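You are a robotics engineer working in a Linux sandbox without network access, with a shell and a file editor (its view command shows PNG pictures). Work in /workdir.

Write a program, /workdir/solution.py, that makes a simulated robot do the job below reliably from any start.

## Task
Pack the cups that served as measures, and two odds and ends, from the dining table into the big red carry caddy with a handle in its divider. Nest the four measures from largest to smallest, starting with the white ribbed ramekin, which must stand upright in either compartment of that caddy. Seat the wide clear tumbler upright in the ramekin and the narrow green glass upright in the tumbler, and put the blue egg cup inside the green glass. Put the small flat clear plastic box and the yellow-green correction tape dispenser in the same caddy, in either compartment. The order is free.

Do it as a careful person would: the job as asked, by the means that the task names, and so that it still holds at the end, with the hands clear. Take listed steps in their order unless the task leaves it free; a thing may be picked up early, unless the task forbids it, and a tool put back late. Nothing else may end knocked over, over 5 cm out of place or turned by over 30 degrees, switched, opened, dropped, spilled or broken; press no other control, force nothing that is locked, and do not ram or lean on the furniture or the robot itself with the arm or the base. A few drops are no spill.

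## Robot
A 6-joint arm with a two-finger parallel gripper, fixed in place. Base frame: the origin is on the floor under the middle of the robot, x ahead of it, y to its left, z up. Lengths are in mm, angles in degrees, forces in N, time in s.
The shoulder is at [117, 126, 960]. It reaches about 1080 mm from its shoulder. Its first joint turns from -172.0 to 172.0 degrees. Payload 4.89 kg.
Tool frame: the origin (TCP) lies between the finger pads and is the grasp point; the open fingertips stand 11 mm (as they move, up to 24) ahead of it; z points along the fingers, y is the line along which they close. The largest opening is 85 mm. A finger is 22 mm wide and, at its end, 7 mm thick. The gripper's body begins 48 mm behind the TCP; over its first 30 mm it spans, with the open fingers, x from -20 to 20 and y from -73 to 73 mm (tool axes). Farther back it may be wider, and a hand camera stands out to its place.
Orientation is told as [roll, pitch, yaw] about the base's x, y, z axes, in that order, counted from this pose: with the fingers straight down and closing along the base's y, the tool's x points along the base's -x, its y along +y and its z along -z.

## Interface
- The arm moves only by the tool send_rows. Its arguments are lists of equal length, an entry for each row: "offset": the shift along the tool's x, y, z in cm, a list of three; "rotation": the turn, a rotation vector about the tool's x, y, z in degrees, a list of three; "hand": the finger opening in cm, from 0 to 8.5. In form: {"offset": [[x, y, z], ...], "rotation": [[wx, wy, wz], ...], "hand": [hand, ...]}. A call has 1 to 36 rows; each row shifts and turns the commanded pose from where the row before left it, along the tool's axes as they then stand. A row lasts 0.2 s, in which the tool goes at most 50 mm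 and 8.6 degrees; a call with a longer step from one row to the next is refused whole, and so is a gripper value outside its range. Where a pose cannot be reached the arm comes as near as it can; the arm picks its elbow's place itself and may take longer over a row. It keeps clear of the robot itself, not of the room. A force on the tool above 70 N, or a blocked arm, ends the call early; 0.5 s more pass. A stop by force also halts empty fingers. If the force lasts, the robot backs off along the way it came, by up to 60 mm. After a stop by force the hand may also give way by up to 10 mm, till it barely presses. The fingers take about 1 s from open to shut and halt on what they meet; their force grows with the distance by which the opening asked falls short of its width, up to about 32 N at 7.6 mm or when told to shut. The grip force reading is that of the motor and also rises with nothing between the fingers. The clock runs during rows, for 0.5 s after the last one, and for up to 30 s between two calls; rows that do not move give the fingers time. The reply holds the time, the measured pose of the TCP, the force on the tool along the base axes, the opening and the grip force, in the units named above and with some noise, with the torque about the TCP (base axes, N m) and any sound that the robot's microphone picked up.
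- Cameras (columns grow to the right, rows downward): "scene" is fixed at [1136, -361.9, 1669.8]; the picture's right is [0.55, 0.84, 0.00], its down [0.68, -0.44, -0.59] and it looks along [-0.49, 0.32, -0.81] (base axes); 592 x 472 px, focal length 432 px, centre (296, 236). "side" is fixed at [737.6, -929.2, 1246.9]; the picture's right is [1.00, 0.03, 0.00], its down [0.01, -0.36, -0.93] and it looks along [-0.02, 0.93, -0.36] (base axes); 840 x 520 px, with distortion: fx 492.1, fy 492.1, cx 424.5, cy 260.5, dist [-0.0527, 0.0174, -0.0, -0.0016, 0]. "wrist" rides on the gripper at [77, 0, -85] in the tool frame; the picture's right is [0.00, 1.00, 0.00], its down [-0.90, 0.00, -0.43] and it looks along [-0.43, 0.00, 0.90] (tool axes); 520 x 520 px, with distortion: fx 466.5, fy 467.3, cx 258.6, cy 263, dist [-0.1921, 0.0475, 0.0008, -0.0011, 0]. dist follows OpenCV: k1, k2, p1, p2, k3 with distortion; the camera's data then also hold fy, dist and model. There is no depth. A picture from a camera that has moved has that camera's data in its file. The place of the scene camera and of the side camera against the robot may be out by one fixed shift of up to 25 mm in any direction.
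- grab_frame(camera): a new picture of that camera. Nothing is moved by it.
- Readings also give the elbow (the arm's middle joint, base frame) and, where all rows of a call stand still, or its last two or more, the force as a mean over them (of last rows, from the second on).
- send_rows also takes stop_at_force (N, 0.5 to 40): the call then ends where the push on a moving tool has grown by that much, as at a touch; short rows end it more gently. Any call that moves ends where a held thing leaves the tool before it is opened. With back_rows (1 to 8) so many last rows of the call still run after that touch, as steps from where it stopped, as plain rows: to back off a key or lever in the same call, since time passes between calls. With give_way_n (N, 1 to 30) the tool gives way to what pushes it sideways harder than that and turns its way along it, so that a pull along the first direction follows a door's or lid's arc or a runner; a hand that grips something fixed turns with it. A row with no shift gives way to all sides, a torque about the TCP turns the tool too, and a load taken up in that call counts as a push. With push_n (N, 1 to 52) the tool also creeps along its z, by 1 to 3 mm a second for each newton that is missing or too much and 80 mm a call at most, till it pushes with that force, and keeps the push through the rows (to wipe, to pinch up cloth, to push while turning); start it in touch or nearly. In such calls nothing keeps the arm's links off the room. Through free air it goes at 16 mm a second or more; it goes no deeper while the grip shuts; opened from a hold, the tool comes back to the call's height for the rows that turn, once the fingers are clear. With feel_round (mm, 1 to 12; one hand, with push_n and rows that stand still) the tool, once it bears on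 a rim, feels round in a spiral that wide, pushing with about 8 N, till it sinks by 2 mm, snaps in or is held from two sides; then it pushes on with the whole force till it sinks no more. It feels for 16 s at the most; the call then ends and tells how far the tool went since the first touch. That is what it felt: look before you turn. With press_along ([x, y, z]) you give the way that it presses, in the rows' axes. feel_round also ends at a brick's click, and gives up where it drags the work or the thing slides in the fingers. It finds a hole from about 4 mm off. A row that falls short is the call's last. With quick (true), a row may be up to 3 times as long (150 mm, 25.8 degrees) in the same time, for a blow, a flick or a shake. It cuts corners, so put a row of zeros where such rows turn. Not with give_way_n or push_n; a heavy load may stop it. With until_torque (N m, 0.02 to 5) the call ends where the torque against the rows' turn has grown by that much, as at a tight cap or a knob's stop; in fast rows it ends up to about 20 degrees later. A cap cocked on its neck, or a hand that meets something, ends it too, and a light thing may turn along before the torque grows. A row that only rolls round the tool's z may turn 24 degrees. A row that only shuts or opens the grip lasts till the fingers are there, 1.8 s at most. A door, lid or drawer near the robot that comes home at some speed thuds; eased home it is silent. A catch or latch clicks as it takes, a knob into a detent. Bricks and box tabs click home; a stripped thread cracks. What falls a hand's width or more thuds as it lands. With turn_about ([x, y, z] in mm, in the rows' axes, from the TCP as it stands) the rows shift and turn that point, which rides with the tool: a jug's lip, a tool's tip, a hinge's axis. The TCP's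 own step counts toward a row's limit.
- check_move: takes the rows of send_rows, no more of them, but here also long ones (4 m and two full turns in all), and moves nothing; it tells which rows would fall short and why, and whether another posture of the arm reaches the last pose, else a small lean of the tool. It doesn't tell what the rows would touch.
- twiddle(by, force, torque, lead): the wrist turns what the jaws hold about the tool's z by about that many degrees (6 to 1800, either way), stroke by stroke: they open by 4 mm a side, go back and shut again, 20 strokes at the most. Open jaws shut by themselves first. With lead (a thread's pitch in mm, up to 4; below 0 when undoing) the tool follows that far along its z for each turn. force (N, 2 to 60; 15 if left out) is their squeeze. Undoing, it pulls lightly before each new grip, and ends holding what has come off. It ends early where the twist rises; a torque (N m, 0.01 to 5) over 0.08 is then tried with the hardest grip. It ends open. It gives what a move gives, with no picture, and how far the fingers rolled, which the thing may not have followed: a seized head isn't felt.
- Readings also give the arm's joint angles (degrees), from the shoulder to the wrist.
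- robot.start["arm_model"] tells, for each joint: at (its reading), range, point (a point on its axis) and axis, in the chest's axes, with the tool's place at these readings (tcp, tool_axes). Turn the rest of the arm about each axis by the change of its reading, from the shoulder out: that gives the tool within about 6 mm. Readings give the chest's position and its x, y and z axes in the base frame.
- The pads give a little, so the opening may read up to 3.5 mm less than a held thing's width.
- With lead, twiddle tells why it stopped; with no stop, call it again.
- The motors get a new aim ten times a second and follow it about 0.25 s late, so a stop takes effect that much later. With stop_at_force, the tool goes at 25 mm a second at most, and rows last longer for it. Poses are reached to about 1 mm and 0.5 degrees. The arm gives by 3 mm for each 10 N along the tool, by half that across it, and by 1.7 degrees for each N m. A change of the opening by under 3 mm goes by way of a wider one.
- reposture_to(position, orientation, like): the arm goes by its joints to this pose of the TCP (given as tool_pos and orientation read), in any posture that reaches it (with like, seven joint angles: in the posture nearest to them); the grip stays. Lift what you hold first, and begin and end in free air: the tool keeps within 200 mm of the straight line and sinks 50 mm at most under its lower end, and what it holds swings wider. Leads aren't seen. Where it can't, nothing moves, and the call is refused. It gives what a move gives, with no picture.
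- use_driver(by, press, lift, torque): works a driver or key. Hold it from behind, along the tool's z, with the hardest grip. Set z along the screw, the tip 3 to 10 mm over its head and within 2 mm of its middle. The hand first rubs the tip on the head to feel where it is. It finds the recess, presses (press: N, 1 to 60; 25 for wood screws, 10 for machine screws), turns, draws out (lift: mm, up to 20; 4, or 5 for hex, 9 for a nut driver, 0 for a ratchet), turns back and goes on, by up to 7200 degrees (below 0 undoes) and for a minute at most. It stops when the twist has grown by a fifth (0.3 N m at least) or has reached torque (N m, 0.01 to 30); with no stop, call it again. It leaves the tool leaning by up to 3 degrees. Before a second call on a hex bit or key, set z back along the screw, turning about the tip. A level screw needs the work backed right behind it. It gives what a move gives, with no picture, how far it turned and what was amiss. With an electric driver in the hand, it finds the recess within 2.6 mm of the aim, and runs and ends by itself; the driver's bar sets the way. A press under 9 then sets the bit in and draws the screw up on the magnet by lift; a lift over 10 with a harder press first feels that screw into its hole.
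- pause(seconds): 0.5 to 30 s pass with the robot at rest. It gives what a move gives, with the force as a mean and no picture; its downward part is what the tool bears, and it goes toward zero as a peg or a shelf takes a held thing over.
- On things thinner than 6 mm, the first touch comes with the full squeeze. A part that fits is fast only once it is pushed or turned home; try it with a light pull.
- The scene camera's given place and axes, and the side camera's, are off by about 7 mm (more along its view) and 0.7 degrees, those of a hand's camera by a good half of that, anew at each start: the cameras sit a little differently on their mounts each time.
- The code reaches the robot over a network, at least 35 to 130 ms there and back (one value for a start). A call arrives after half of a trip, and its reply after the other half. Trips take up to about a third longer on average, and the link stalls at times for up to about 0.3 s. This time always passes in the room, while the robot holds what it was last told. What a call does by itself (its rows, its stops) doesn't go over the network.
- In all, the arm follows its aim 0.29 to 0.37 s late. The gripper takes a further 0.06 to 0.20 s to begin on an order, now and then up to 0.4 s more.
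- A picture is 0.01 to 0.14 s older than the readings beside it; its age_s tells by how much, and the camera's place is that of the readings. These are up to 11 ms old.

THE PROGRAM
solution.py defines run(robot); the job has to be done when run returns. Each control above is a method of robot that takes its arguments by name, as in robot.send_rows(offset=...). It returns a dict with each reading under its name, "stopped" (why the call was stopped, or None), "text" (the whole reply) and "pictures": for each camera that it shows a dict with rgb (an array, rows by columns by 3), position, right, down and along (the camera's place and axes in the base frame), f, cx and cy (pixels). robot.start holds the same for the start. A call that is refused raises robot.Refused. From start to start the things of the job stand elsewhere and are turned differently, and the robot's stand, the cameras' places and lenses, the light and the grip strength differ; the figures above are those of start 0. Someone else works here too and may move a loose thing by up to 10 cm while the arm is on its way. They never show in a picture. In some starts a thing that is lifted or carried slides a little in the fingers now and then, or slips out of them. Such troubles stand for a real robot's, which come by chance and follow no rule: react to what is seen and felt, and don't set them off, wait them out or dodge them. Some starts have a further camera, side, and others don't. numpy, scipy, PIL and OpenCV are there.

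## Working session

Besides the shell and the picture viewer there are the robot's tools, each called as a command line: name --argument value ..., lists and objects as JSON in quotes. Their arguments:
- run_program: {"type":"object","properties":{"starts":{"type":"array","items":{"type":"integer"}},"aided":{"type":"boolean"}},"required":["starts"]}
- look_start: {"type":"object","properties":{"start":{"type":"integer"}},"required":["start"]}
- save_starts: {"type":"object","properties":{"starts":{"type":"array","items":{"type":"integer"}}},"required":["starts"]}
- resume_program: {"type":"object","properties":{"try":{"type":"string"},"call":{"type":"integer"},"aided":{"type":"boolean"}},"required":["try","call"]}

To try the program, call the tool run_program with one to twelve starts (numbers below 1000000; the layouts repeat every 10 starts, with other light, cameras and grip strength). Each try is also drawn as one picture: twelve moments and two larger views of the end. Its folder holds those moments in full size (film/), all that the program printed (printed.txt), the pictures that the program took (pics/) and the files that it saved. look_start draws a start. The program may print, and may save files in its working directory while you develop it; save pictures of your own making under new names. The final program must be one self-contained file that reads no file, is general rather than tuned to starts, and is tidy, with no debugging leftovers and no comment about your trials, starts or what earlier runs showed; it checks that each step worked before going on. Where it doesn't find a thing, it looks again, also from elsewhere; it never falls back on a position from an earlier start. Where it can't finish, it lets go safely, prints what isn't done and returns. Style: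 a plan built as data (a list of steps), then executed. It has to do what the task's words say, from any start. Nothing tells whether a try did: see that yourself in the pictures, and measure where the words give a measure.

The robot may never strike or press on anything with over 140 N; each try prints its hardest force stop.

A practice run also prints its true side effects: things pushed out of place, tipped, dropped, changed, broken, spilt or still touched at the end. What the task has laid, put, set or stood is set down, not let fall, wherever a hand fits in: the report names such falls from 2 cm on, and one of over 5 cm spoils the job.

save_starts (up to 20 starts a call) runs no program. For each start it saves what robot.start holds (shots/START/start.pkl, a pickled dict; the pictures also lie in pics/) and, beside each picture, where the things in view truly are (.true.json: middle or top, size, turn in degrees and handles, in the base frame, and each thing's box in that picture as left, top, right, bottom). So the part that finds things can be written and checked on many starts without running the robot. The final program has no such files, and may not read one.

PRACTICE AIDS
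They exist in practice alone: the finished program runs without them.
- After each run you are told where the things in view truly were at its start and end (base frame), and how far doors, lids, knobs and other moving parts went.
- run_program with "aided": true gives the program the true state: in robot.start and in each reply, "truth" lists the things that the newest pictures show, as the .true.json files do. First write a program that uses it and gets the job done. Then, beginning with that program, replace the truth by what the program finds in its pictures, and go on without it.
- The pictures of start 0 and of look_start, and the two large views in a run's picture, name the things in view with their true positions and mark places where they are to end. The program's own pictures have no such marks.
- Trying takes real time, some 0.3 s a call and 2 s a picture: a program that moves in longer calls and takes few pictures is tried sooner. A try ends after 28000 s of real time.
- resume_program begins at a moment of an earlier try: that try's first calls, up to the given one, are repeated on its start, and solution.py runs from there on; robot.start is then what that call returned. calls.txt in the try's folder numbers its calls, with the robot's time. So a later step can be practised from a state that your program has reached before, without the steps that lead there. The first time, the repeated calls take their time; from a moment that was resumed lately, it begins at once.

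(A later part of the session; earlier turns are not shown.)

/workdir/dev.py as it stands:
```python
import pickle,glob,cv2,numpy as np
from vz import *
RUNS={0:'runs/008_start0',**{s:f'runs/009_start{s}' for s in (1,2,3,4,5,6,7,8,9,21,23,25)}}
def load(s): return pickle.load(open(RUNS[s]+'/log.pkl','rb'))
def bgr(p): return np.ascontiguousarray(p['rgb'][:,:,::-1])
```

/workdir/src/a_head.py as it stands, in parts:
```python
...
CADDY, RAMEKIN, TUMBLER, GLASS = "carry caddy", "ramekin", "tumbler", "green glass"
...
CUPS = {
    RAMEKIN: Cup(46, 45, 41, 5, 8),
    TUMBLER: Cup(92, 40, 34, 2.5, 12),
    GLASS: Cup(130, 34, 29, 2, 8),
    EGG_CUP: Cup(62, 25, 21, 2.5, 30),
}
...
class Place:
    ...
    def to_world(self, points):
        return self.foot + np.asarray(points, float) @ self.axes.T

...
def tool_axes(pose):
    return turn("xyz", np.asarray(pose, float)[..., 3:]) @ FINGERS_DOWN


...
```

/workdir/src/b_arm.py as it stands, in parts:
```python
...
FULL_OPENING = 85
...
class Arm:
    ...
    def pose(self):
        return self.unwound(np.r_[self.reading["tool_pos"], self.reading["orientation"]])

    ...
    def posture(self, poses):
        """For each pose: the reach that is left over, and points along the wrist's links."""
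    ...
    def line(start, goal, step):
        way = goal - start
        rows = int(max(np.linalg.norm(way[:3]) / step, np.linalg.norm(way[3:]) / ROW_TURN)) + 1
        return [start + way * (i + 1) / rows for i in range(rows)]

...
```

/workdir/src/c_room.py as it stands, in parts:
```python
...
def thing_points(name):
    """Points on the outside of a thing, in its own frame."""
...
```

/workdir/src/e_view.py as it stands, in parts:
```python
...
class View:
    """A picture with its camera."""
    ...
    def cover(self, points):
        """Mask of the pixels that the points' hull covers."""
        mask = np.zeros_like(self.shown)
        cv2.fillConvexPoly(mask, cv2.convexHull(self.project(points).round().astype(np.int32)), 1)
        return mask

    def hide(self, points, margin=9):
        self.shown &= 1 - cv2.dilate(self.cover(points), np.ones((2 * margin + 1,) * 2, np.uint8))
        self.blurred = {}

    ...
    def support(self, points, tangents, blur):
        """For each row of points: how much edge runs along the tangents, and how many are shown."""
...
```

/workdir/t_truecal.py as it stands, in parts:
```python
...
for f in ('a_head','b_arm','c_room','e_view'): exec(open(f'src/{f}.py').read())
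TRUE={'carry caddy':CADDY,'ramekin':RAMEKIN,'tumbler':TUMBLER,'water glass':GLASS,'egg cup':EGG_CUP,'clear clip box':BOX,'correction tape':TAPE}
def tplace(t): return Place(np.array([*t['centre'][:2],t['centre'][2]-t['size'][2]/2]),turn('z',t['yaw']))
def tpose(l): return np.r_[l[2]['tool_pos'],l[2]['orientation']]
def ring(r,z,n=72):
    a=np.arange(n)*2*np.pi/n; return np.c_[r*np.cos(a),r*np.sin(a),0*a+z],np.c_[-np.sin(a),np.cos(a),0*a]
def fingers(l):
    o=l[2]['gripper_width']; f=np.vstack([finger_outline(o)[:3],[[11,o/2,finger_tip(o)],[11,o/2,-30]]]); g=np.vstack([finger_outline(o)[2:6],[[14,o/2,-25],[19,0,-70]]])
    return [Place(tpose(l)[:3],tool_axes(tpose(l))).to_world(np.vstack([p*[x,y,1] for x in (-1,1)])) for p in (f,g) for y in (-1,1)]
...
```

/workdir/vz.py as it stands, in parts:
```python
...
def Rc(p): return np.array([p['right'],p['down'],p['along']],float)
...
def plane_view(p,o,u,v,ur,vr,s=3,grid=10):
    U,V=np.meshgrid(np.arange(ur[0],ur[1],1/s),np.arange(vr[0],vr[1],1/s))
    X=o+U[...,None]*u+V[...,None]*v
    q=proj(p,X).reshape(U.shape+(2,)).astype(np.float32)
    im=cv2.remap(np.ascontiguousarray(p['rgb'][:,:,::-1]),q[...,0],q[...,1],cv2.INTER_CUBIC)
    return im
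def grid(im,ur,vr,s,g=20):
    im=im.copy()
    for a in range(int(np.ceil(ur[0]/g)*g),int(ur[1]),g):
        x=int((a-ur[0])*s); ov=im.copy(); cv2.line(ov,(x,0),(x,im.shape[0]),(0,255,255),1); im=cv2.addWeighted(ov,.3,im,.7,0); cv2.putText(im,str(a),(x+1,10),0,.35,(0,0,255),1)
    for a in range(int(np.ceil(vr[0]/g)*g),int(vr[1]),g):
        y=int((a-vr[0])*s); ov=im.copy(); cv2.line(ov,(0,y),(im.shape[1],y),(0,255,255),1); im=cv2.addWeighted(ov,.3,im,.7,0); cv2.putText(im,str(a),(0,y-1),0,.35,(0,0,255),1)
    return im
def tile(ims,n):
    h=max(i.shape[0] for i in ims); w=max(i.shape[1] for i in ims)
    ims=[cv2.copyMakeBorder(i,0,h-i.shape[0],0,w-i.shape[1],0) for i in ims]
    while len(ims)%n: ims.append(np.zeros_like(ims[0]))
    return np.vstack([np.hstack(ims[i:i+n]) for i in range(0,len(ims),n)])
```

```bash
cd /workdir; cat > t_geo.py <<'EOF'
from t_truecal import *
CT=pickle.load(open('cal_true.pkl','rb'))
def truepic(s,p):
    x=CT[s]; A=Rc(p).T; Q=A@Rotation.from_rotvec(x[3:6],degrees=True).as_matrix()
    return {**p,'position':p['position']+A@x[:3],'right':Q[:,0],'down':Q[:,1],'along':Q[:,2]}
if __name__=='__main__':
  ims=[]
  for s in (3,4,9):
    L=load(s)
    for l in (L[4],):
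        p=truepic(s,l[1]); pose=tpose(l); A=tool_axes(pose); o=l[2]['gripper_width']; print(o)
        for y in (1,-1):
            im=plane_view(p,pose[:3]+A[:,1]*y*o/2,A[:,0],A[:,2],(-25,25),(-35,25),8)
            im=(255*(im/255.)**.5).astype(np.uint8)
            ims.append(grid(im,(-25,25),(-35,25),8,5))
  cv2.imwrite('v/a.png',tile(ims[::2]+ims[1::2],3))
  ims=[]
  for s in (3,4):
    im=(255*(bgr(load(s)[4][1])/255.)**.5).astype(np.uint8)
    ims+=[cv2.resize(im[310:,:140],None,fx=3,fy=3,interpolation=cv2.INTER_CUBIC),cv2.resize(im[310:,380:],None,fx=3,fy=3,interpolation=cv2.INTER_CUBIC)]
  cv2.imwrite('v/b.png',tile(ims,4))
EOF
python3 t_geo.py
```

```text
85.3
85.3
85.2
```

View /workdir/v/a.png

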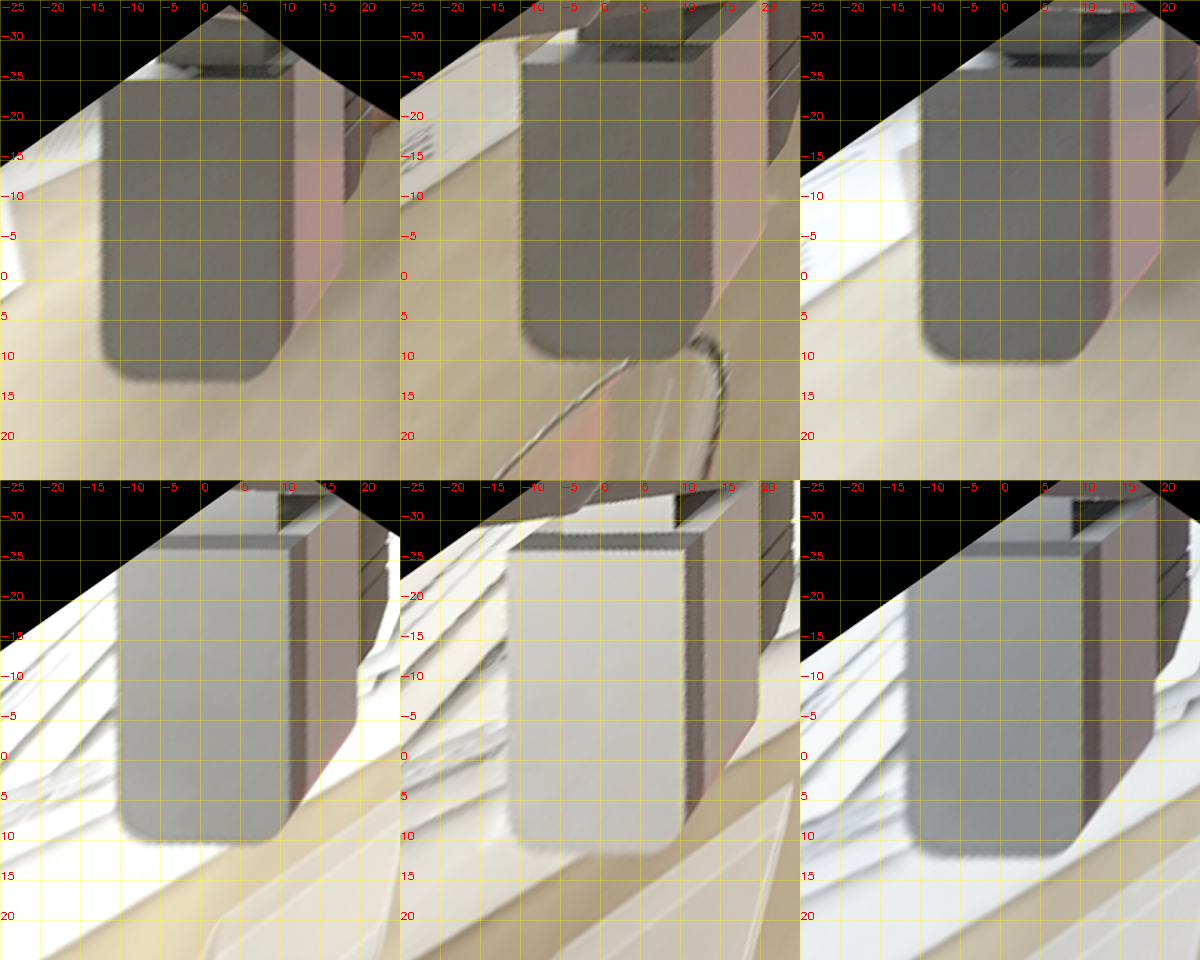

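View /workdir/v/b.png

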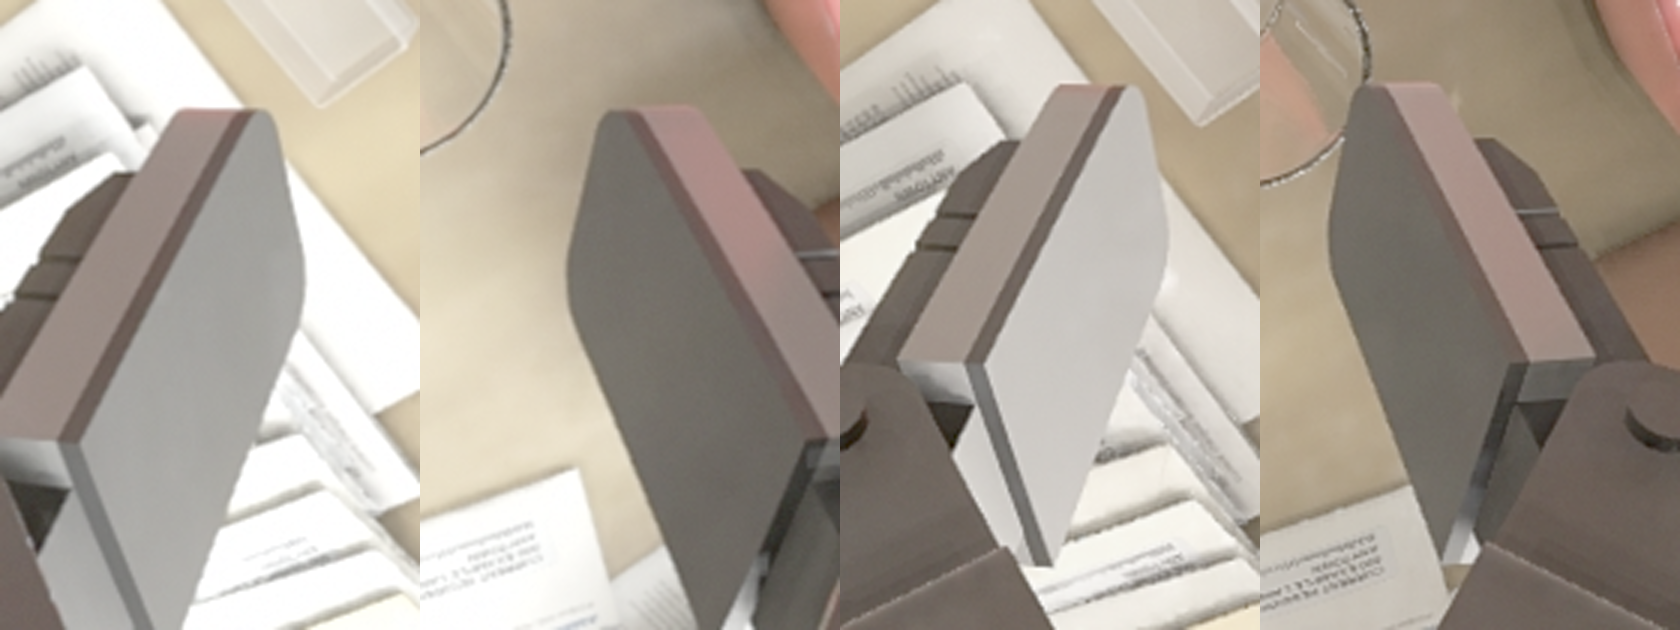

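```bash
cd /workdir; cat > t_prof.py <<'EOF'
from t_geo import *
# radial/height profiles of edges at the true places
acc={}; col={}
for s in RUNS:
    L=load(s)
    for l in L:
        if not (l[0].startswith('survey') or l[0].split()[-1] in('look','hover')): continue
        v=View(truepic(s,l[1]))
        for f in fingers(l): v.hide(f)
        for t in l[3]:
            n=TRUE.get(t['name'])
            if n is None or t['foot_top_z'][0]>772: continue
            P=tplace(t)
            if n in CUPS and l[0]==n+' hover':
                c=CUPS[n]; rs=np.arange(c.rim-7,c.rim+2.1,.5); R=[ring(r,c.height) for r in rs]
                m,k=v.support(P.foot+np.array([r[0] for r in R]),np.array([r[1] for r in R]),0); acc.setdefault(n,[rs]).append(m/np.maximum(k,1))
            if n!=CADDY and l[0]==n+' look':
                m=v.cover(P.to_world(thing_points(n)))>0; px=v.rgb[m]+2; ring_=(cv2.dilate(m.astype(np.uint8),np.ones((41,41)))>0)&~m; q=v.rgb[ring_]+2
                f=lambda px:np.r_[np.percentile(px[:,1]/px[:,0],(10,50,90)),np.percentile(px[:,2]/px[:,1],(10,50,90))].round(2)
                col.setdefault(n,[]).append((s,f(px),f(q)[[1,4]]))
np.set_printoptions(linewidth=200,suppress=True)
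for n,a in acc.items(): print(n); print(a[0]); print(np.mean(a[1:],0).round(2))
for n,a in col.items():
    print(n)
    for r in a: print(*r)
EOF
python3 t_prof.py
```

```text
ramekin
[38.  38.5 39.  39.5 40.  40.5 41.  41.5 42.  42.5 43.  43.5 44.  44.5 45.  45.5 46.  46.5 47. ]
[0.32 0.37 0.44 0.5  0.57 0.65 0.71 0.75 0.76 0.75 0.73 0.74 0.76 0.78 0.76 0.67 0.53 0.39 0.3 ]
tumbler
[33.  33.5 34.  34.5 35.  35.5 36.  36.5 37.  37.5 38.  38.5 39.  39.5 40.  40.5 41.  41.5 42. ]
[0.08 0.11 0.14 0.19 0.22 0.28 0.39 0.52 0.66 0.75 0.81 0.83 0.82 0.81 0.78 0.67 0.5  0.32 0.15]
green glass
[27.  27.5 28.  28.5 29.  29.5 30.  30.5 31.  31.5 32.  32.5 33.  33.5 34.  34.5 35.  35.5 36. ]
[0.06 0.07 0.08 0.08 0.09 0.13 0.18 0.32 0.54 0.72 0.79 0.82 0.84 0.85 0.82 0.64 0.37 0.18 0.09]
egg cup
[18.  18.5 19.  19.5 20.  20.5 21.  21.5 22.  22.5 23.  23.5 24.  24.5 25.  25.5 26.  26.5 27. ]
[0.23 0.28 0.36 0.43 0.48 0.6  0.82 0.91 0.93 0.92 0.93 0.94 0.92 0.88 0.85 0.77 0.51 0.18 0.03]
ramekin
0 [0.77 1.02 1.05 0.94 0.97 1.  ] [0.92 0.91]
1 [0.69 0.96 1.   0.9  0.93 0.97] [0.85 0.83]
2 [0.86 1.03 1.06 0.92 0.94 0.97] [0.92 0.82]
3 [0.66 0.96 0.98 0.89 0.91 0.94] [0.85 0.82]
4 [0.77 0.92 0.95 0.86 0.88 0.91] [0.8  0.77]
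5 [0.6  0.91 0.94 0.86 0.88 0.91] [0.79 0.73]
6 [0.81 1.01 1.04 0.9  0.93 0.97] [0.91 0.86]
7 [0.61 0.98 1.01 0.85 0.88 0.91] [0.89 0.8 ]
8 [0.86 0.98 1.02 0.9  0.95 0.97] [0.87 0.81]
9 [0.69 1.01 1.04 0.96 0.98 1.01] [0.9 0.9]
9 [0.62 1.   1.03 0.96 0.98 1.01] [0.91 0.9 ]
21 [0.69 0.95 0.99 0.94 0.96 1.  ] [0.87 0.9 ]
23 [0.7  1.   1.03 0.94 0.96 0.99] [0.87 0.85]
25 [0.61 0.92 0.96 0.86 0.89 0.92] [0.85 0.83]
tumbler
0 [0.77 0.94 0.99 0.86 0.89 0.95] [0.94 0.87]
1 [0.67 0.87 0.92 0.77 0.81 0.88] [0.88 0.79]
2 [0.76 0.94 0.99 0.8  0.83 0.9 ] [0.93 0.79]
2 [0.76 0.93 0.99 0.8  0.83 0.9 ] [0.93 0.8 ]
2 [0.79 0.95 1.   0.79 0.84 0.89] [0.95 0.8 ]
3 [0.7  0.88 0.91 0.79 0.82 0.86] [0.87 0.79]
4 [0.64 0.81 0.87 0.73 0.76 0.84] [0.82 0.73]
5 [0.63 0.8  0.85 0.71 0.74 0.82] [0.81 0.72]
6 [0.78 0.93 0.98 0.81 0.85 0.9 ] [0.93 0.81]
7 [0.72 0.91 0.95 0.77 0.8  0.84] [0.91 0.78]
8 [0.76 0.89 0.95 0.79 0.82 0.91] [0.89 0.78]
9 [0.76 0.92 0.97 0.85 0.87 0.94] [0.91 0.85]
21 [0.7  0.89 0.92 0.85 0.88 0.92] [0.89 0.85]
23 [0.75 0.92 0.98 0.83 0.86 0.93] [0.9  0.81]
23 [0.74 0.91 0.98 0.82 0.86 0.94] [0.89 0.82]
25 [0.74 0.88 0.92 0.8  0.83 0.86] [0.88 0.81]
green glass
0 [1.07 1.17 1.37 0.78 0.87 1.07] [0.97 0.85]
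0 [1.03 1.09 1.19 0.78 0.83 0.97] [0.97 0.88]
1 [0.94 1.06 1.15 0.69 0.77 0.95] [0.92 0.79]
2 [1.12 1.19 1.28 0.77 0.87 0.94] [0.99 0.85]
3 [0.85 0.98 1.06 0.73 0.75 0.8 ] [0.9  0.77]
4 [0.83 0.94 1.03 0.7  0.72 0.78] [0.84 0.73]
5 [0.82 0.94 1.01 0.62 0.72 0.77] [0.83 0.71]
6 [0.97 1.03 1.13 0.74 0.76 0.83] [0.93 0.77]
7 [0.97 1.06 1.15 0.69 0.74 0.88] [0.94 0.79]
8 [1.03 1.11 1.16 0.76 0.83 0.95] [0.94 0.81]
9 [1.01 1.11 1.21 0.76 0.88 0.99] [0.96 0.88]
21 [0.89 1.06 1.13 0.76 0.82 0.98] [0.94 0.87]
23 [0.92 1.06 1.15 0.77 0.79 0.86] [0.94 0.81]
25 [0.87 0.99 1.05 0.61 0.73 0.79] [0.89 0.78]
egg cup
0 [0.97 1.02 1.23 0.92 0.97 1.46] [0.94 0.83]
1 [0.93 0.97 1.12 0.9  0.95 1.5 ] [0.88 0.78]
2 [1.01 1.03 1.33 0.88 0.92 1.43] [0.95 0.79]
3 [0.92 0.96 1.08 0.86 0.89 1.32] [0.88 0.77]
4 [0.87 0.9  1.11 0.84 0.87 1.35] [0.82 0.73]
5 [0.87 0.91 1.03 0.81 0.85 1.27] [0.81 0.71]
6 [0.96 1.   1.28 0.87 0.92 1.39] [0.93 0.8 ]
7 [0.93 0.97 1.1  0.79 0.84 1.27] [0.91 0.75]
8 [0.94 1.01 1.24 0.89 0.97 1.39] [0.9  0.78]
9 [0.98 1.01 1.14 0.93 0.95 1.45] [0.93 0.84]
21 [0.93 0.97 1.1  0.91 0.95 1.41] [0.89 0.82]
23 [0.98 1.02 1.19 0.91 0.94 1.44] [0.92 0.81]
25 [0.89 0.93 1.07 0.81 0.85 1.31] [0.87 0.77]
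clear box
0 [0.98 1.01 1.02 0.92 0.97 0.99] [0.96 0.85]
1 [0.92 0.95 0.97 0.85 0.91 0.93] [0.9  0.79]
2 [1.   1.02 1.03 0.89 0.93 0.95] [0.97 0.81]
3 [0.93 0.95 0.96 0.86 0.9  0.92] [0.9  0.79]
4 [0.88 0.91 0.93 0.84 0.87 0.91] [0.83 0.71]
5 [0.85 0.88 0.9  0.79 0.84 0.86] [0.83 0.71]
6 [0.97 1.   1.01 0.87 0.93 0.94] [0.95 0.8 ]
7 [0.94 0.97 0.99 0.81 0.86 0.88] [0.93 0.76]
8 [0.93 0.97 0.98 0.87 0.93 0.95] [0.91 0.77]
9 [0.97 1.   1.01 0.94 0.98 0.99] [0.95 0.87]
21 [0.93 0.96 0.97 0.9  0.96 0.97] [0.92 0.84]
23 [0.96 0.99 1.01 0.88 0.94 0.97] [0.94 0.82]
25 [0.91 0.93 0.95 0.83 0.88 0.91] [0.89 0.78]
correction tape
0 [0.94 1.05 1.08 0.45 0.49 0.82] [0.95 0.8 ]
1 [0.86 1.03 1.05 0.37 0.4  0.72] [0.88 0.72]
1 [0.88 1.03 1.05 0.36 0.4  0.73] [0.86 0.73]
2 [0.98 1.07 1.11 0.42 0.47 0.79] [0.97 0.78]
2 [0.99 1.1  1.11 0.42 0.46 0.79] [0.97 0.79]
3 [0.89 0.96 1.02 0.4  0.63 0.84] [0.92 0.8 ]
4 [0.84 0.98 1.   0.39 0.44 0.77] [0.83 0.69]
6 [0.95 1.06 1.09 0.41 0.44 0.75] [0.95 0.75]
7 [0.93 1.04 1.07 0.37 0.43 0.76] [0.93 0.76]
8 [0.93 1.05 1.08 0.41 0.44 0.76] [0.92 0.77]
9 [0.92 1.02 1.08 0.44 0.48 0.84] [0.93 0.79]
21 [0.88 1.01 1.04 0.43 0.47 0.78] [0.89 0.77]
23 [0.94 1.01 1.08 0.4  0.51 0.83] [0.94 0.82]
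```

```bash
cd /workdir; mkdir -p old; cp -r src old/src_aided; cat > src/a_head.py <<'EOF'
"""Nest four measuring cups in the red carry caddy and pack two odds and ends beside them.

Lengths are in mm and angles in degrees. A pose of the tool is [x, y, z, roll, pitch, yaw].
"""
from collections import namedtuple
from dataclasses import dataclass, field, replace
from itertools import product

import cv2
import numpy as np
from scipy.optimize import least_squares
from scipy.spatial.transform import Rotation

# ---------------------------------------------------------------- the plan

CADDY, RAMEKIN, TUMBLER, GLASS = "carry caddy", "ramekin", "tumbler", "green glass"
EGG_CUP, BOX, TAPE = "egg cup", "clear box", "correction tape"

Step = namedtuple("Step", "name grip into")
PLAN = [
    Step(RAMEKIN, "rim", CADDY),
    Step(TUMBLER, "outside", RAMEKIN),
    Step(GLASS, "outside", TUMBLER),
    Step(EGG_CUP, "inside", GLASS),
    Step(BOX, "across", CADDY),
    Step(TAPE, "across", CADDY),
]


class Trouble(Exception):
    """A step did not go as it should."""


# ---------------------------------------------------------------- geometry

AXES = np.eye(3)
UP = AXES[2]
FINGERS_DOWN = np.diag([-1.0, 1.0, -1.0])


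def turn(axis, angle):
    return Rotation.from_euler(axis, angle, degrees=True).as_matrix()


def tool_axes(pose):
    return turn("xyz", np.asarray(pose, float)[..., 3:]) @ FINGERS_DOWN


def from_tool(pose, points):
    return pose[:3] + points @ tool_axes(pose).T


def wrapped(angle, about=0.0):
    return (angle - about + 180) % 360 - 180 + about


def raised(pose, by):
    return pose + np.array([0, 0, by, 0, 0, 0])


def unit(vectors):
    return vectors / np.maximum(np.linalg.norm(vectors, axis=-1, keepdims=True), 1e-9)


def apart(a, b):
    """Level distance of two points."""
    return np.linalg.norm(np.asarray(a)[..., :2] - np.asarray(b)[..., :2], axis=-1)


def along(corners, spacing):
    """Evenly spread points on a line of corners."""
    corners = np.asarray(corners, float)
    run = np.r_[0, np.cumsum(np.linalg.norm(np.diff(corners, axis=0), axis=1))]
    stations = np.linspace(0, run[-1], int(run[-1] / spacing) + 2)
    return np.column_stack([np.interp(stations, run, values) for values in corners.T])


def loop(length, width, corner, z):
    """A closed level line: a rectangle with round corners."""
    quarters = []
    for quarter, signs in enumerate(((1, 1), (-1, 1), (-1, -1), (1, -1))):
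        angles = np.radians(90 * quarter + np.arange(0, 91, 10))
        middle = np.array([length / 2 - corner, width / 2 - corner]) * signs
        quarters.append(np.c_[middle + corner * np.c_[np.cos(angles), np.sin(angles)], 0 * angles + z])
    return np.vstack(quarters + [quarters[0][:1]])


def ring(radius, z):
    return loop(2 * radius, 2 * radius, radius, z)


def outside(*excess):
    """Signed distance from a box, given how far points lie beyond each pair of its faces."""
    excess = np.stack(np.broadcast_arrays(*excess))
    return np.linalg.norm(np.maximum(excess, 0), axis=0) + np.minimum(excess.max(axis=0), 0)


# ---------------------------------------------------------------- the things
# Each shape has its origin in the middle of its foot. It tells the edges that show from any side
# (lines), points on its skin (hull), and how far a point is from it (distance).


@dataclass(frozen=True)
class Cup:
    height: float
    rim: float  # outer radius at the top
    foot: float  # outer radius at the bottom
    wall: float
    floor: float  # height of the inner floor
    colour: str = None

    def lines(self):
        return [ring(self.rim - 0.5, self.height), ring(self.rim - self.wall + 0.5, self.height)]

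    def hull(self):
        return np.vstack([ring(self.rim, self.height), ring(self.foot, 0)])

    def distance(self, x, y, z):
        return outside(np.hypot(x, y) - self.rim, z - self.height)


@dataclass(frozen=True)
class Block:
    length: float
    width: float
    height: float
    bevel: float
    colour: str = None

    def lines(self):
        return [loop(self.length, self.width, self.bevel, self.height - self.bevel)]

    def hull(self):
        inset = 2 * self.bevel
        sides = [loop(self.length, self.width, self.bevel, z) for z in (self.bevel, self.height - self.bevel)]
        faces = [loop(self.length - inset, self.width - inset, 0, z) for z in (0, self.height)]
        return np.unique(np.vstack([line[::3] for line in sides + faces]), axis=0)

    def distance(self, x, y, z):
        return outside(abs(x) - self.length / 2, abs(y) - self.width / 2, z - self.height)


@dataclass(frozen=True)
class Caddy:
    length: float = 360
    width: float = 260
    height: float = 115  # of the rim
    corner: float = 30
    taper: float = 15  # by so much the walls draw in toward the floor
    wall: float = 5
    floor: float = 4
    divider: Block = Block(196, 12, 210, 0)  # its level top; from there it slopes down to the rim
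    lane: float = 61  # from the divider's middle to the middle of a compartment
    colour: str = "red"

    def lines(self):
        return [loop(self.length, self.width, self.corner, self.height), *self.divider.lines()]

    def hull(self):
        inset = 2 * self.taper
        return np.vstack([self.lines()[0], loop(self.length - inset, self.width - inset, self.corner, 0)])

    def distance(self, x, y, z):
        """The floor is left out."""
        x, y = abs(x), abs(y)
        inset = np.interp(z, [0, self.height], [self.taper, 0]) + self.wall / 2
        beyond_end, beyond_side = x + inset - self.length / 2, y + inset - self.width / 2
        from_wall = outside(beyond_end + self.corner, beyond_side + self.corner) - self.corner
        wall = outside(abs(from_wall) - self.wall / 2, z - self.height - 2)
        slope = unit(np.array([self.divider.height - self.height, (self.length - self.divider.length) / 2]))
        over_slope = (x - self.divider.length / 2) * slope[0] + (z - self.divider.height) * slope[1]
        over_top = np.maximum.reduce([z - self.divider.height, over_slope, beyond_end])
        return np.minimum(wall, outside(y - self.divider.width / 2, over_top))


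# The ways in which each thing can stand, the usual one first.
SHAPES = {
    CADDY: [Caddy()],
    RAMEKIN: [Cup(46, 45, 41, 5, 8, "white")],
    TUMBLER: [Cup(92, 40, 34, 2.5, 12)],
    GLASS: [Cup(130, 34, 29, 2, 8, "green")],
    EGG_CUP: [Cup(62, 25, 21, 3.5, 30, "blue")],
    BOX: [Block(70, 45, 22, 1)],
    TAPE: [Block(85, 28, 45, 5, "lime"), Block(85, 45, 28, 5, "lime")],
}


@dataclass(eq=False)
class Thing:
    """A shape at a place: the middle of its foot, and its axes as columns."""

    shape: object
    foot: np.ndarray
    axes: np.ndarray = field(default_factory=AXES.copy)

    @property
    def top(self):
        return self.to_world([0, 0, self.shape.height])

    @property
    def middle(self):
        return (self.foot + self.top) / 2

    @property
    def yaw(self):
        return np.degrees(np.arctan2(self.axes[1, 0], self.axes[0, 0]))

    @property
    def tilt(self):
        return np.degrees(np.arccos(min(self.axes[2, 2], 1)))

    def to_world(self, points):
        return self.foot + np.asarray(points, float) @ self.axes.T

    def to_own(self, points):
        return (np.asarray(points, float) - self.foot) @ self.axes

    def hull(self):
        return self.to_world(self.shape.hull())

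    def distance(self, points):
        return self.shape.distance(*np.moveaxis(self.to_own(points), -1, 0))

    def carried_by(self, pose):
        """This thing, given in the tool frame, in the base frame."""
        return Thing(self.shape, from_tool(pose, self.foot), tool_axes(pose) @ self.axes)

    def seen_from(self, pose):
        """This thing, given in the base frame, in the tool frame."""
        axes = tool_axes(pose)
        return Thing(self.shape, (self.foot - pose[:3]) @ axes, axes.T @ self.axes)


EOF
cat > src/c_room.py <<'EOF'
# ---------------------------------------------------------------- the hand

WRIST_RADIUS = 48
PAD = Block(22, 37.5, 7.5, 6)  # a finger's pad, lying on its face


def finger_tip(opening):
    """How far the fingertips stand ahead of the TCP."""
    return np.sqrt(57**2 - (opening / 2 - 6) ** 2) - 33


def finger_outline(opening):
    """The outer side of a finger, from its tip back, as rows of half width (x), y and z."""
    y, tip = opening / 2, finger_tip(opening)
    return np.array([
        [11, y + 6.5, tip], [11, y + 12.5, tip - 7], [11, y + 13, tip - 35], [14, y + 16, tip - 38],
        [14, y + 30, tip - 46], [19, 62 + 0.12 * opening, -62 - 0.35 * opening], [19, 38, -100]])


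def finger_parts(opening):
    """The corners of the convex parts of the fingers that the hand's camera sees."""
    outer = finger_outline(opening)
    inner = np.c_[outer[:, 0], 0 * outer[:, 1] + opening / 2, outer[:, 2]]
    parts = np.vstack([outer[:3], inner[:3]]), np.vstack([outer[2:6], inner[2:5]])
    return [np.vstack([part * [x, y, 1] for x in (-1, 1)]) for part in parts for y in (-1, 1)]


def hand_points(opening):
    """Points on the fingers, the gripper's body, the box on its back and the camera."""
    outline = finger_outline(opening)
    finger = np.vstack([outline, along(outline, 12)])
    parts = [finger * [x, y, 1] for x in (-1, 0, 1) for y in (-1, 1)]
    parts += [ring(38, z)[::3] for z in range(-95, -200, -20)]
    for y in (-18, 0, 18):
        for corners in ([[-37, y, -81], [-54, y, -81], [-54, y, -126]],
                        [[38, y, -122], [66, y, -108], [66, y, -95], [88, y, -82], [97, y, -105]]):
            parts += [corners, along(corners, 12)]
    return np.vstack(parts)


def clearance(arm, poses, points, obstacles, rise):
    """For each pose: the least gap to the obstacles while the tool comes down to it by the rise."""
    spots = poses[:, None, :3] + np.einsum("nij,pj->npi", tool_axes(poses), points)
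    joints = arm.posture(poses)[1]
    gap = np.full(len(poses), np.inf)
    for thing in obstacles:
        gap = np.minimum(gap, thing.distance(joints).min(axis=1) - WRIST_RADIUS)
        for lift in np.arange(0, rise + 1, 25) if isinstance(thing.shape, Caddy) else [0]:
            gap = np.minimum(gap, thing.distance(spots + lift * UP).min(axis=1))
    return gap


EOF
cat > src/e_view.py <<'EOF'
# ---------------------------------------------------------------- pictures

# For each colour: its test on red, green and blue, and the least share of a thing that shows it.
COLOURS = {
    "red": (lambda r, g, b: (r > 1.4 * g) & (r > 1.4 * b), 0.4),
    "white": (lambda r, g, b: (r < 1.2 * g) & (abs(b - g) < 0.17 * g), 0.3),
    "green": (lambda r, g, b: (g > 0.92 * r) & (b < 0.95 * g), 0.2),
    "blue": (lambda r, g, b: (b > 1.35 * r) & (b > 1.15 * g), 0.03),
    "lime": (lambda r, g, b: (g > 0.88 * r) & (b < 0.6 * g), 0.3),
}


def edge_field(image, shown):
    """Three layers: the edges as vectors of doubled angle and length up to 1, and what is shown."""
    smooth = cv2.GaussianBlur(image, (0, 0), 0.8)
    dx, dy = (cv2.Sobel(smooth, cv2.CV_32F, *order) for order in ((1, 0), (0, 1)))
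    tensor = np.dstack([(dx * dx - dy * dy).sum(2), 2 * (dx * dy).sum(2), (dx * dx + dy * dy).sum(2)])
    tensor = cv2.GaussianBlur(tensor, (0, 0), 0.8)
    strength = np.sqrt(tensor[..., 2:]) + 1e-3
    shown = cv2.erode(shown, np.ones((5, 5), np.uint8))
    grain = np.percentile(strength[shown > 0], 30) if shown.any() else 1
    edges = tensor[..., :2] / (strength * (strength + 3 * grain))
    return np.dstack([edges * shown[..., None], shown]).astype(np.float32)


def doubled(ways):
    """Directions of lines as they appear in an edge field."""
    x, y = np.moveaxis(unit(ways[..., :2]), -1, 0)
    return np.stack([y * y - x * x, -2 * x * y], axis=-1)


class View:
    """A picture with its camera, less the parts that the hidden sets of points cover."""

    def __init__(self, picture, hidden=()):
        self.position = np.array(picture["position"])
        self.axes = np.array([picture["right"], picture["down"], picture["along"]]).T
        self.focal = np.array([picture["f"], picture.get("fy", picture["f"])])
        self.centre = np.array([picture["cx"], picture["cy"]])
        self.distortion = picture.get("dist", np.zeros(5))
        self.rgb = picture["rgb"]
        self.shown = np.ones(self.rgb.shape[:2], np.uint8)
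        for points in hidden:
            self.shown &= 1 - cv2.dilate(self.cover(points), np.ones((7, 7), np.uint8))
        self.fields = {}

    def project(self, points):
        """Pixels of points; those well out of sight land far off the picture."""
        local = (points - self.position) @ self.axes
        depth = np.maximum(local[..., 2], 1)
        x, y = local[..., 0] / depth, local[..., 1] / depth
        k1, k2, p1, p2, k3 = self.distortion
        r2 = np.minimum(x * x + y * y, 1.5)
        radial = 1 + r2 * (k1 + r2 * (k2 + r2 * k3))
        bent = np.stack([x * radial + 2 * p1 * x * y + p2 * (r2 + 2 * x * x),
                         y * radial + 2 * p2 * x * y + p1 * (r2 + 2 * y * y)], axis=-1)
        return np.clip(bent * self.focal + self.centre, -2e4, 2e4).astype(np.float32)

    def cover(self, points):
        """Mask of the pixels that the points' hull covers."""
        mask = np.zeros_like(self.shown)
        cv2.fillConvexPoly(mask, cv2.convexHull(self.project(points).round().astype(np.int32)), 1)
        return mask

    def silhouette(self, points):
        """The closed line through those of the points that bound their hull in this picture."""
        corners = cv2.convexHull(self.project(points), returnPoints=False).ravel()
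        return points[np.r_[corners, corners[0]]]

    def edges(self, blur=0):
        """The edge field, blurred by about that many pixels."""
        level = 2 ** int(np.log2(blur)) if blur >= 1 else 0
        if level not in self.fields:
            self.fields[level] = (cv2.GaussianBlur(self.edges(), (0, 0), level) if level else
                                  edge_field(np.sqrt(self.rgb + np.float32(4)), self.shown))
        return self.fields[level]

    def edges_on(self, grid):
        """The edge field of the picture as it lies on a grid of points."""
        pixels = self.project(grid)
        image = cv2.remap(cv2.GaussianBlur(np.sqrt(self.rgb + np.float32(4)), (0, 0), 0.7), pixels, None, cv2.INTER_LINEAR)
        return edge_field(image, cv2.remap(self.shown, pixels, None, cv2.INTER_NEAREST))

    def support(self, points, tangents, blur):
        """For each row of points: how much edge runs along the tangents, and how many are shown."""
        pixels = self.project(points)
        ways = doubled(self.project(points + tangents) - pixels)
        blur *= self.focal[0] / np.linalg.norm(points[0].mean(axis=0) - self.position)
        found = cv2.remap(self.edges(blur), pixels, None, cv2.INTER_LINEAR)
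        return (found[..., :2] * ways).sum(axis=(1, 2)), found[..., 2].sum(axis=1)


# ---------------------------------------------------------------- matching shapes to pictures

# Ways in which a fit may move a thing: rows of a shift and a rotation vector.
SHIFT_X, SHIFT_Y, SHIFT_Z, TIP_X, TIP_Y, SPIN = np.eye(6)
Fit = namedtuple("Fit", "thing score views")  # views: in how many whole pictures' worth it shows


def edge_samples(lines):
    """Points on the lines, and the lines' directions there."""
    spacing = max(2, max(np.ptp(line, axis=0).max() for line in lines) / 40)
    chains = [along(line, spacing) for line in lines]
    return (np.vstack([(chain[1:] + chain[:-1]) / 2 for chain in chains]),
            np.vstack([unit(np.diff(chain, axis=0)) for chain in chains]))


def edges_shown(thing, view):
    """The lines of a thing and its silhouette, in its own frame."""
    return thing.shape.lines() + [thing.to_own(view.silhouette(thing.hull()))]


def fit(thing, views, freedom, step, edges=edges_shown):
    """Moves a thing, in ever smaller steps, to where its edges meet those of the pictures."""
    size = np.linalg.norm(np.vstack(edges(thing, views[0])) - thing.to_own(thing.middle), axis=1).mean()
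    moves = np.array(list(product((0, -1, 1), repeat=len(freedom)))) @ np.array(freedom)
    while True:
        samples = [edge_samples(edges(thing, view)) for view in views]
        for _ in range(6):
            spins = Rotation.from_rotvec(moves[:, 3:] * step / size).as_matrix()
            feet = thing.middle + moves[:, :3] * step + spins @ (thing.foot - thing.middle)
            turned = (spins @ thing.axes).transpose(0, 2, 1)
            match, shown = np.sum([
                np.divide(view.support(feet[:, None] + points @ turned, tangents @ turned, 0.7 * step), len(points))
                for view, (points, tangents) in zip(views, samples)], axis=0)
            best = np.argmax(match / (shown + 0.1))
            thing = Thing(thing.shape, feet[best], turned[best].T)
            if best == 0:
                break
        if step < 0.3:
            return Fit(thing, match[best] / (shown[best] + 0.1), shown[best])
        step /= 2


def level_moves(shape):
    return [SHIFT_X, SHIFT_Y] + [SPIN] * (not isinstance(shape, Cup))


def colour_share(thing, views):
    test, least = COLOURS[thing.shape.colour]
    pixels = np.vstack([view.rgb[view.cover(thing.hull()) & view.shown > 0] for view in views]) + 2.0
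    return test(*pixels.T).sum() / max(len(pixels), 1) / least


def candidates(shape, views, centre, radius, count=5):
    """Where around the centre, standing at its height, the pictures show the shape's top edge best."""
    points, tangents = edge_samples(shape.lines()[:1])
    size = apart(points, [0, 0]).max()
    pixel = max(2, size / 50)
    half = int(size / pixel) + 2
    steps = np.arange(-radius - size, radius + size, pixel)
    grid = centre + np.dstack(np.broadcast_arrays(steps, steps[:, None], points[0, 2]))
    layers = cv2.split(sum(view.edges_on(grid) for view in views))
    yaws = [0] if isinstance(shape, Cup) else np.arange(0, 180, np.degrees(2.5 * pixel / size))
    best, best_yaw = np.zeros((2, *grid.shape[:2]))
    for yaw in yaws:
        axes = turn("z", yaw)
        columns, rows, _ = ((points @ axes.T / pixel).round().astype(int) + half).T
        kernel = np.zeros((2 * half + 1, 2 * half + 1, 3), np.float32)
        np.add.at(kernel, (rows, columns), np.c_[doubled(tangents @ axes.T), np.ones(len(rows))] / len(rows))
        a, b, shown = (cv2.filter2D(layer, -1, part, borderType=cv2.BORDER_CONSTANT)
                       for layer, part in zip(layers, cv2.split(kernel)))
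        score = (a + b) / (shown + 1)
        best_yaw[score > best] = yaw
        best = np.maximum(best, score)
    peaks = np.argwhere((best == cv2.dilate(best, np.ones((15, 15)))) & (best > 0.1) & (apart(grid, centre) < radius))
    peaks = sorted(map(tuple, peaks), key=lambda peak: -best[peak])[:count]
    return [Thing(shape, np.r_[grid[peak][:2], centre[2]], turn("z", best_yaw[peak])) for peak in peaks]


def pad_edges(hand, view):
    """The edges of the open fingers' pads, in the tool frame."""
    face = loop(PAD.length, PAD.width, PAD.bevel, 0)[:, [0, 2, 1]]
    face += [0, FULL_OPENING / 2, finger_tip(FULL_OPENING) - PAD.width / 2]
    back = face[[-2, *range(8)]] + [0, PAD.height, 0]
    return [line * [1, y, 1] for line in (face[np.r_[-2:21]], back) for y in (-1, 1)]


EOF
cat > dev2.py <<'EOF'
from dev import *
import sys,time
np.set_printoptions(linewidth=200,suppress=True,precision=2)
for f in sorted(glob.glob('src/[a-e]_*.py')): exec(compile(open(f).read(),f,'exec'))
TRUE={'carry caddy':CADDY,'ramekin':RAMEKIN,'tumbler':TUMBLER,'water glass':GLASS,'egg cup':EGG_CUP,'clear clip box':BOX,'correction tape':TAPE}
def tthing(t): return Thing(SHAPES[TRUE[t['name']]][0],np.array([*t['centre'][:2],t['centre'][2]-t['size'][2]/2]),turn('z',t['yaw']))
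def truths(l): return {TRUE[t['name']]:tthing(t) for t in l[3] if t['name'] in TRUE}
def tpose(l): return np.r_[l[2]['tool_pos'],l[2]['orientation']]
CT=pickle.load(open('cal_true.pkl','rb'))
def truepic(s,p):
    x=CT[s]; A=Rc(p).T; Q=A@Rotation.from_rotvec(x[3:6],degrees=True).as_matrix()
    return {**p,'position':p['position']+A@x[:3],'right':Q[:,0],'down':Q[:,1],'along':Q[:,2]}
def tview(s,l): return View(truepic(s,l[1]),[from_tool(tpose(l),p) for p in finger_parts(l[2]['gripper_width'])])
def draw(view,things,k=1,edges=None,gain=True):
    im=np.ascontiguousarray(view.rgb[:,:,::-1]).astype(np.float32)
    if gain: im=255*np.clip(im/np.percentile(im,99),0,1)**.75
    im[view.shown==0]*=[1,.7,.7]; im=cv2.resize(im.astype(np.uint8),None,fx=k,fy=k,interpolation=cv2.INTER_CUBIC if k>=1 else cv2.INTER_AREA)
    for t in things:
        for p in view.project(t.to_world(edge_samples((edges or edges_shown)(t,view))[0])):
            cv2.circle(im,tuple(int(a) for a in ((p+.5)*k-.5).round()),0 if k<2 else 1,(0,255,0),-1)
    return im
EOF
cat > t_pad.py <<'EOF'
from dev2 import *
ims=[]
for s in RUNS:
    L=load(s); first=L[1]; pose=tpose(first)
    views=[View({**first[1],'rgb':l[1]['rgb']}) for l in L[1:7]]
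    t=time.time(); f=fit(Thing(PAD,pose[:3],tool_axes(pose)),views,[SHIFT_X,SHIFT_Y,SHIFT_Z],4,pad_edges)
    shift=(pose[:3]-f.thing.foot)@Rc(first[1]).T
    x=CT[s]; loc=(pose[:3]-first[1]['position'])@Rc(first[1]).T; true=loc-(loc-x[:3])@Rotation.from_rotvec(x[3:],degrees=True).as_matrix()
    print(s,shift,true,'diff',shift-true,round(f.score,2),round(time.time()-t,1))
    if s in(3,4): ims.append(draw(views[3],[f.thing],3,pad_edges)[900:])
cv2.imwrite('v/a.png',tile(ims,1))
EOF
python3 t_pad.py
```

```text
0 [ 0.93 -0.05 -1.62] [ 0.99  0.19 -0.62] diff [-0.06 -0.24 -1.01] 0.63 0.4
1 [1.36 2.31 0.06] [1.96 2.38 0.95] diff [-0.6  -0.07 -0.89] 0.61 0.3
2 [ 2.51  0.32 -5.21] [ 3.34  0.17 -5.31] diff [-0.83  0.15  0.09] 0.64 0.3
3 [-1.41  0.13  4.6 ] [-2.02  0.56  6.09] diff [ 0.61 -0.43 -1.49] 0.66 0.3
4 [ 0.8  -0.41 -8.97] [ 0.96  0.26 -9.28] diff [-0.16 -0.66  0.31] 0.6 0.3
5 [-0.11  0.55  0.75] [0.09 1.7  1.74] diff [-0.2  -1.14 -0.99] 0.62 0.3
6 [ 1.61 -1.14 -0.42] [ 1.93 -0.55  0.68] diff [-0.32 -0.58 -1.1 ] 0.65 0.3
7 [ 1.37 -2.55 -1.22] [ 1.87 -2.17  0.06] diff [-0.51 -0.38 -1.28] 0.62 0.3
8 [-0.64 -0.63 -8.23] [-1.   -0.33 -8.03] diff [ 0.36 -0.3  -0.2 ] 0.63 0.3
9 [-1.63 -3.21  0.93] [-0.76 -2.74  1.73] diff [-0.88 -0.46 -0.8 ] 0.65 0.3
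21 [-1.21  0.32  1.46] [-0.97  0.13  2.87] diff [-0.24  0.19 -1.41] 0.66 0.3
23 [ 3.06  0.54 -5.4 ] [ 2.91  0.62 -5.23] diff [ 0.15 -0.08 -0.17] 0.63 0.3
25 [ 0.18 -3.07 -0.6 ] [ 0.39 -2.56 -0.08] diff [-0.2  -0.51 -0.52] 0.65 0.3
```

View /workdir/v/a.png

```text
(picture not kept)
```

```bash
cd /workdir; ls src; cat > t_pad2.py <<'EOF'
from dev2 import *
data=[]
for s in RUNS:
    L=load(s); first=L[1]; pose=tpose(first)
    x=CT[s]; loc=(pose[:3]-first[1]['position'])@Rc(first[1]).T; true=loc-(loc-x[:3])@Rotation.from_rotvec(x[3:],degrees=True).as_matrix()
    data.append(([View({**first[1],'rgb':l[1]['rgb']}) for l in L[1:7]],pose,Rc(first[1]).T,true))
    for v in data[-1][0]: v.edges()
    if len(data)>8: break
for th,bev in product((6.5,7,7.5),(4.5,5.5)):
    PAD=Block(22,37.5,th,bev); D=[];S=[]
    for views,pose,A,true in data:
        f=fit(Thing(PAD,pose[:3],tool_axes(pose)),views,[SHIFT_X,SHIFT_Y,SHIFT_Z],4,pad_edges); D.append((pose[:3]-f.thing.foot)@A-true); S.append(f.score)
    print(th,bev,np.mean(S).round(3),np.mean(D,0),np.std(D,0))
EOF
python3 t_pad2.py
```

```text
a_head.py
b_arm.py
c_room.py
d_grasp.py
e_view.py
stub.py
6.5 4.5 0.63 [-0.19 -0.41 -0.73] [0.43 0.35 0.6 ]
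6.5 5.5 0.63 [-0.19 -0.41 -0.73] [0.43 0.35 0.6 ]
7 4.5 0.63 [-0.19 -0.41 -0.73] [0.43 0.35 0.6 ]
7 5.5 0.63 [-0.19 -0.41 -0.73] [0.43 0.35 0.6 ]
7.5 4.5 0.63 [-0.19 -0.41 -0.73] [0.43 0.35 0.6 ]
7.5 5.5 0.63 [-0.19 -0.41 -0.73] [0.43 0.35 0.6 ]
```

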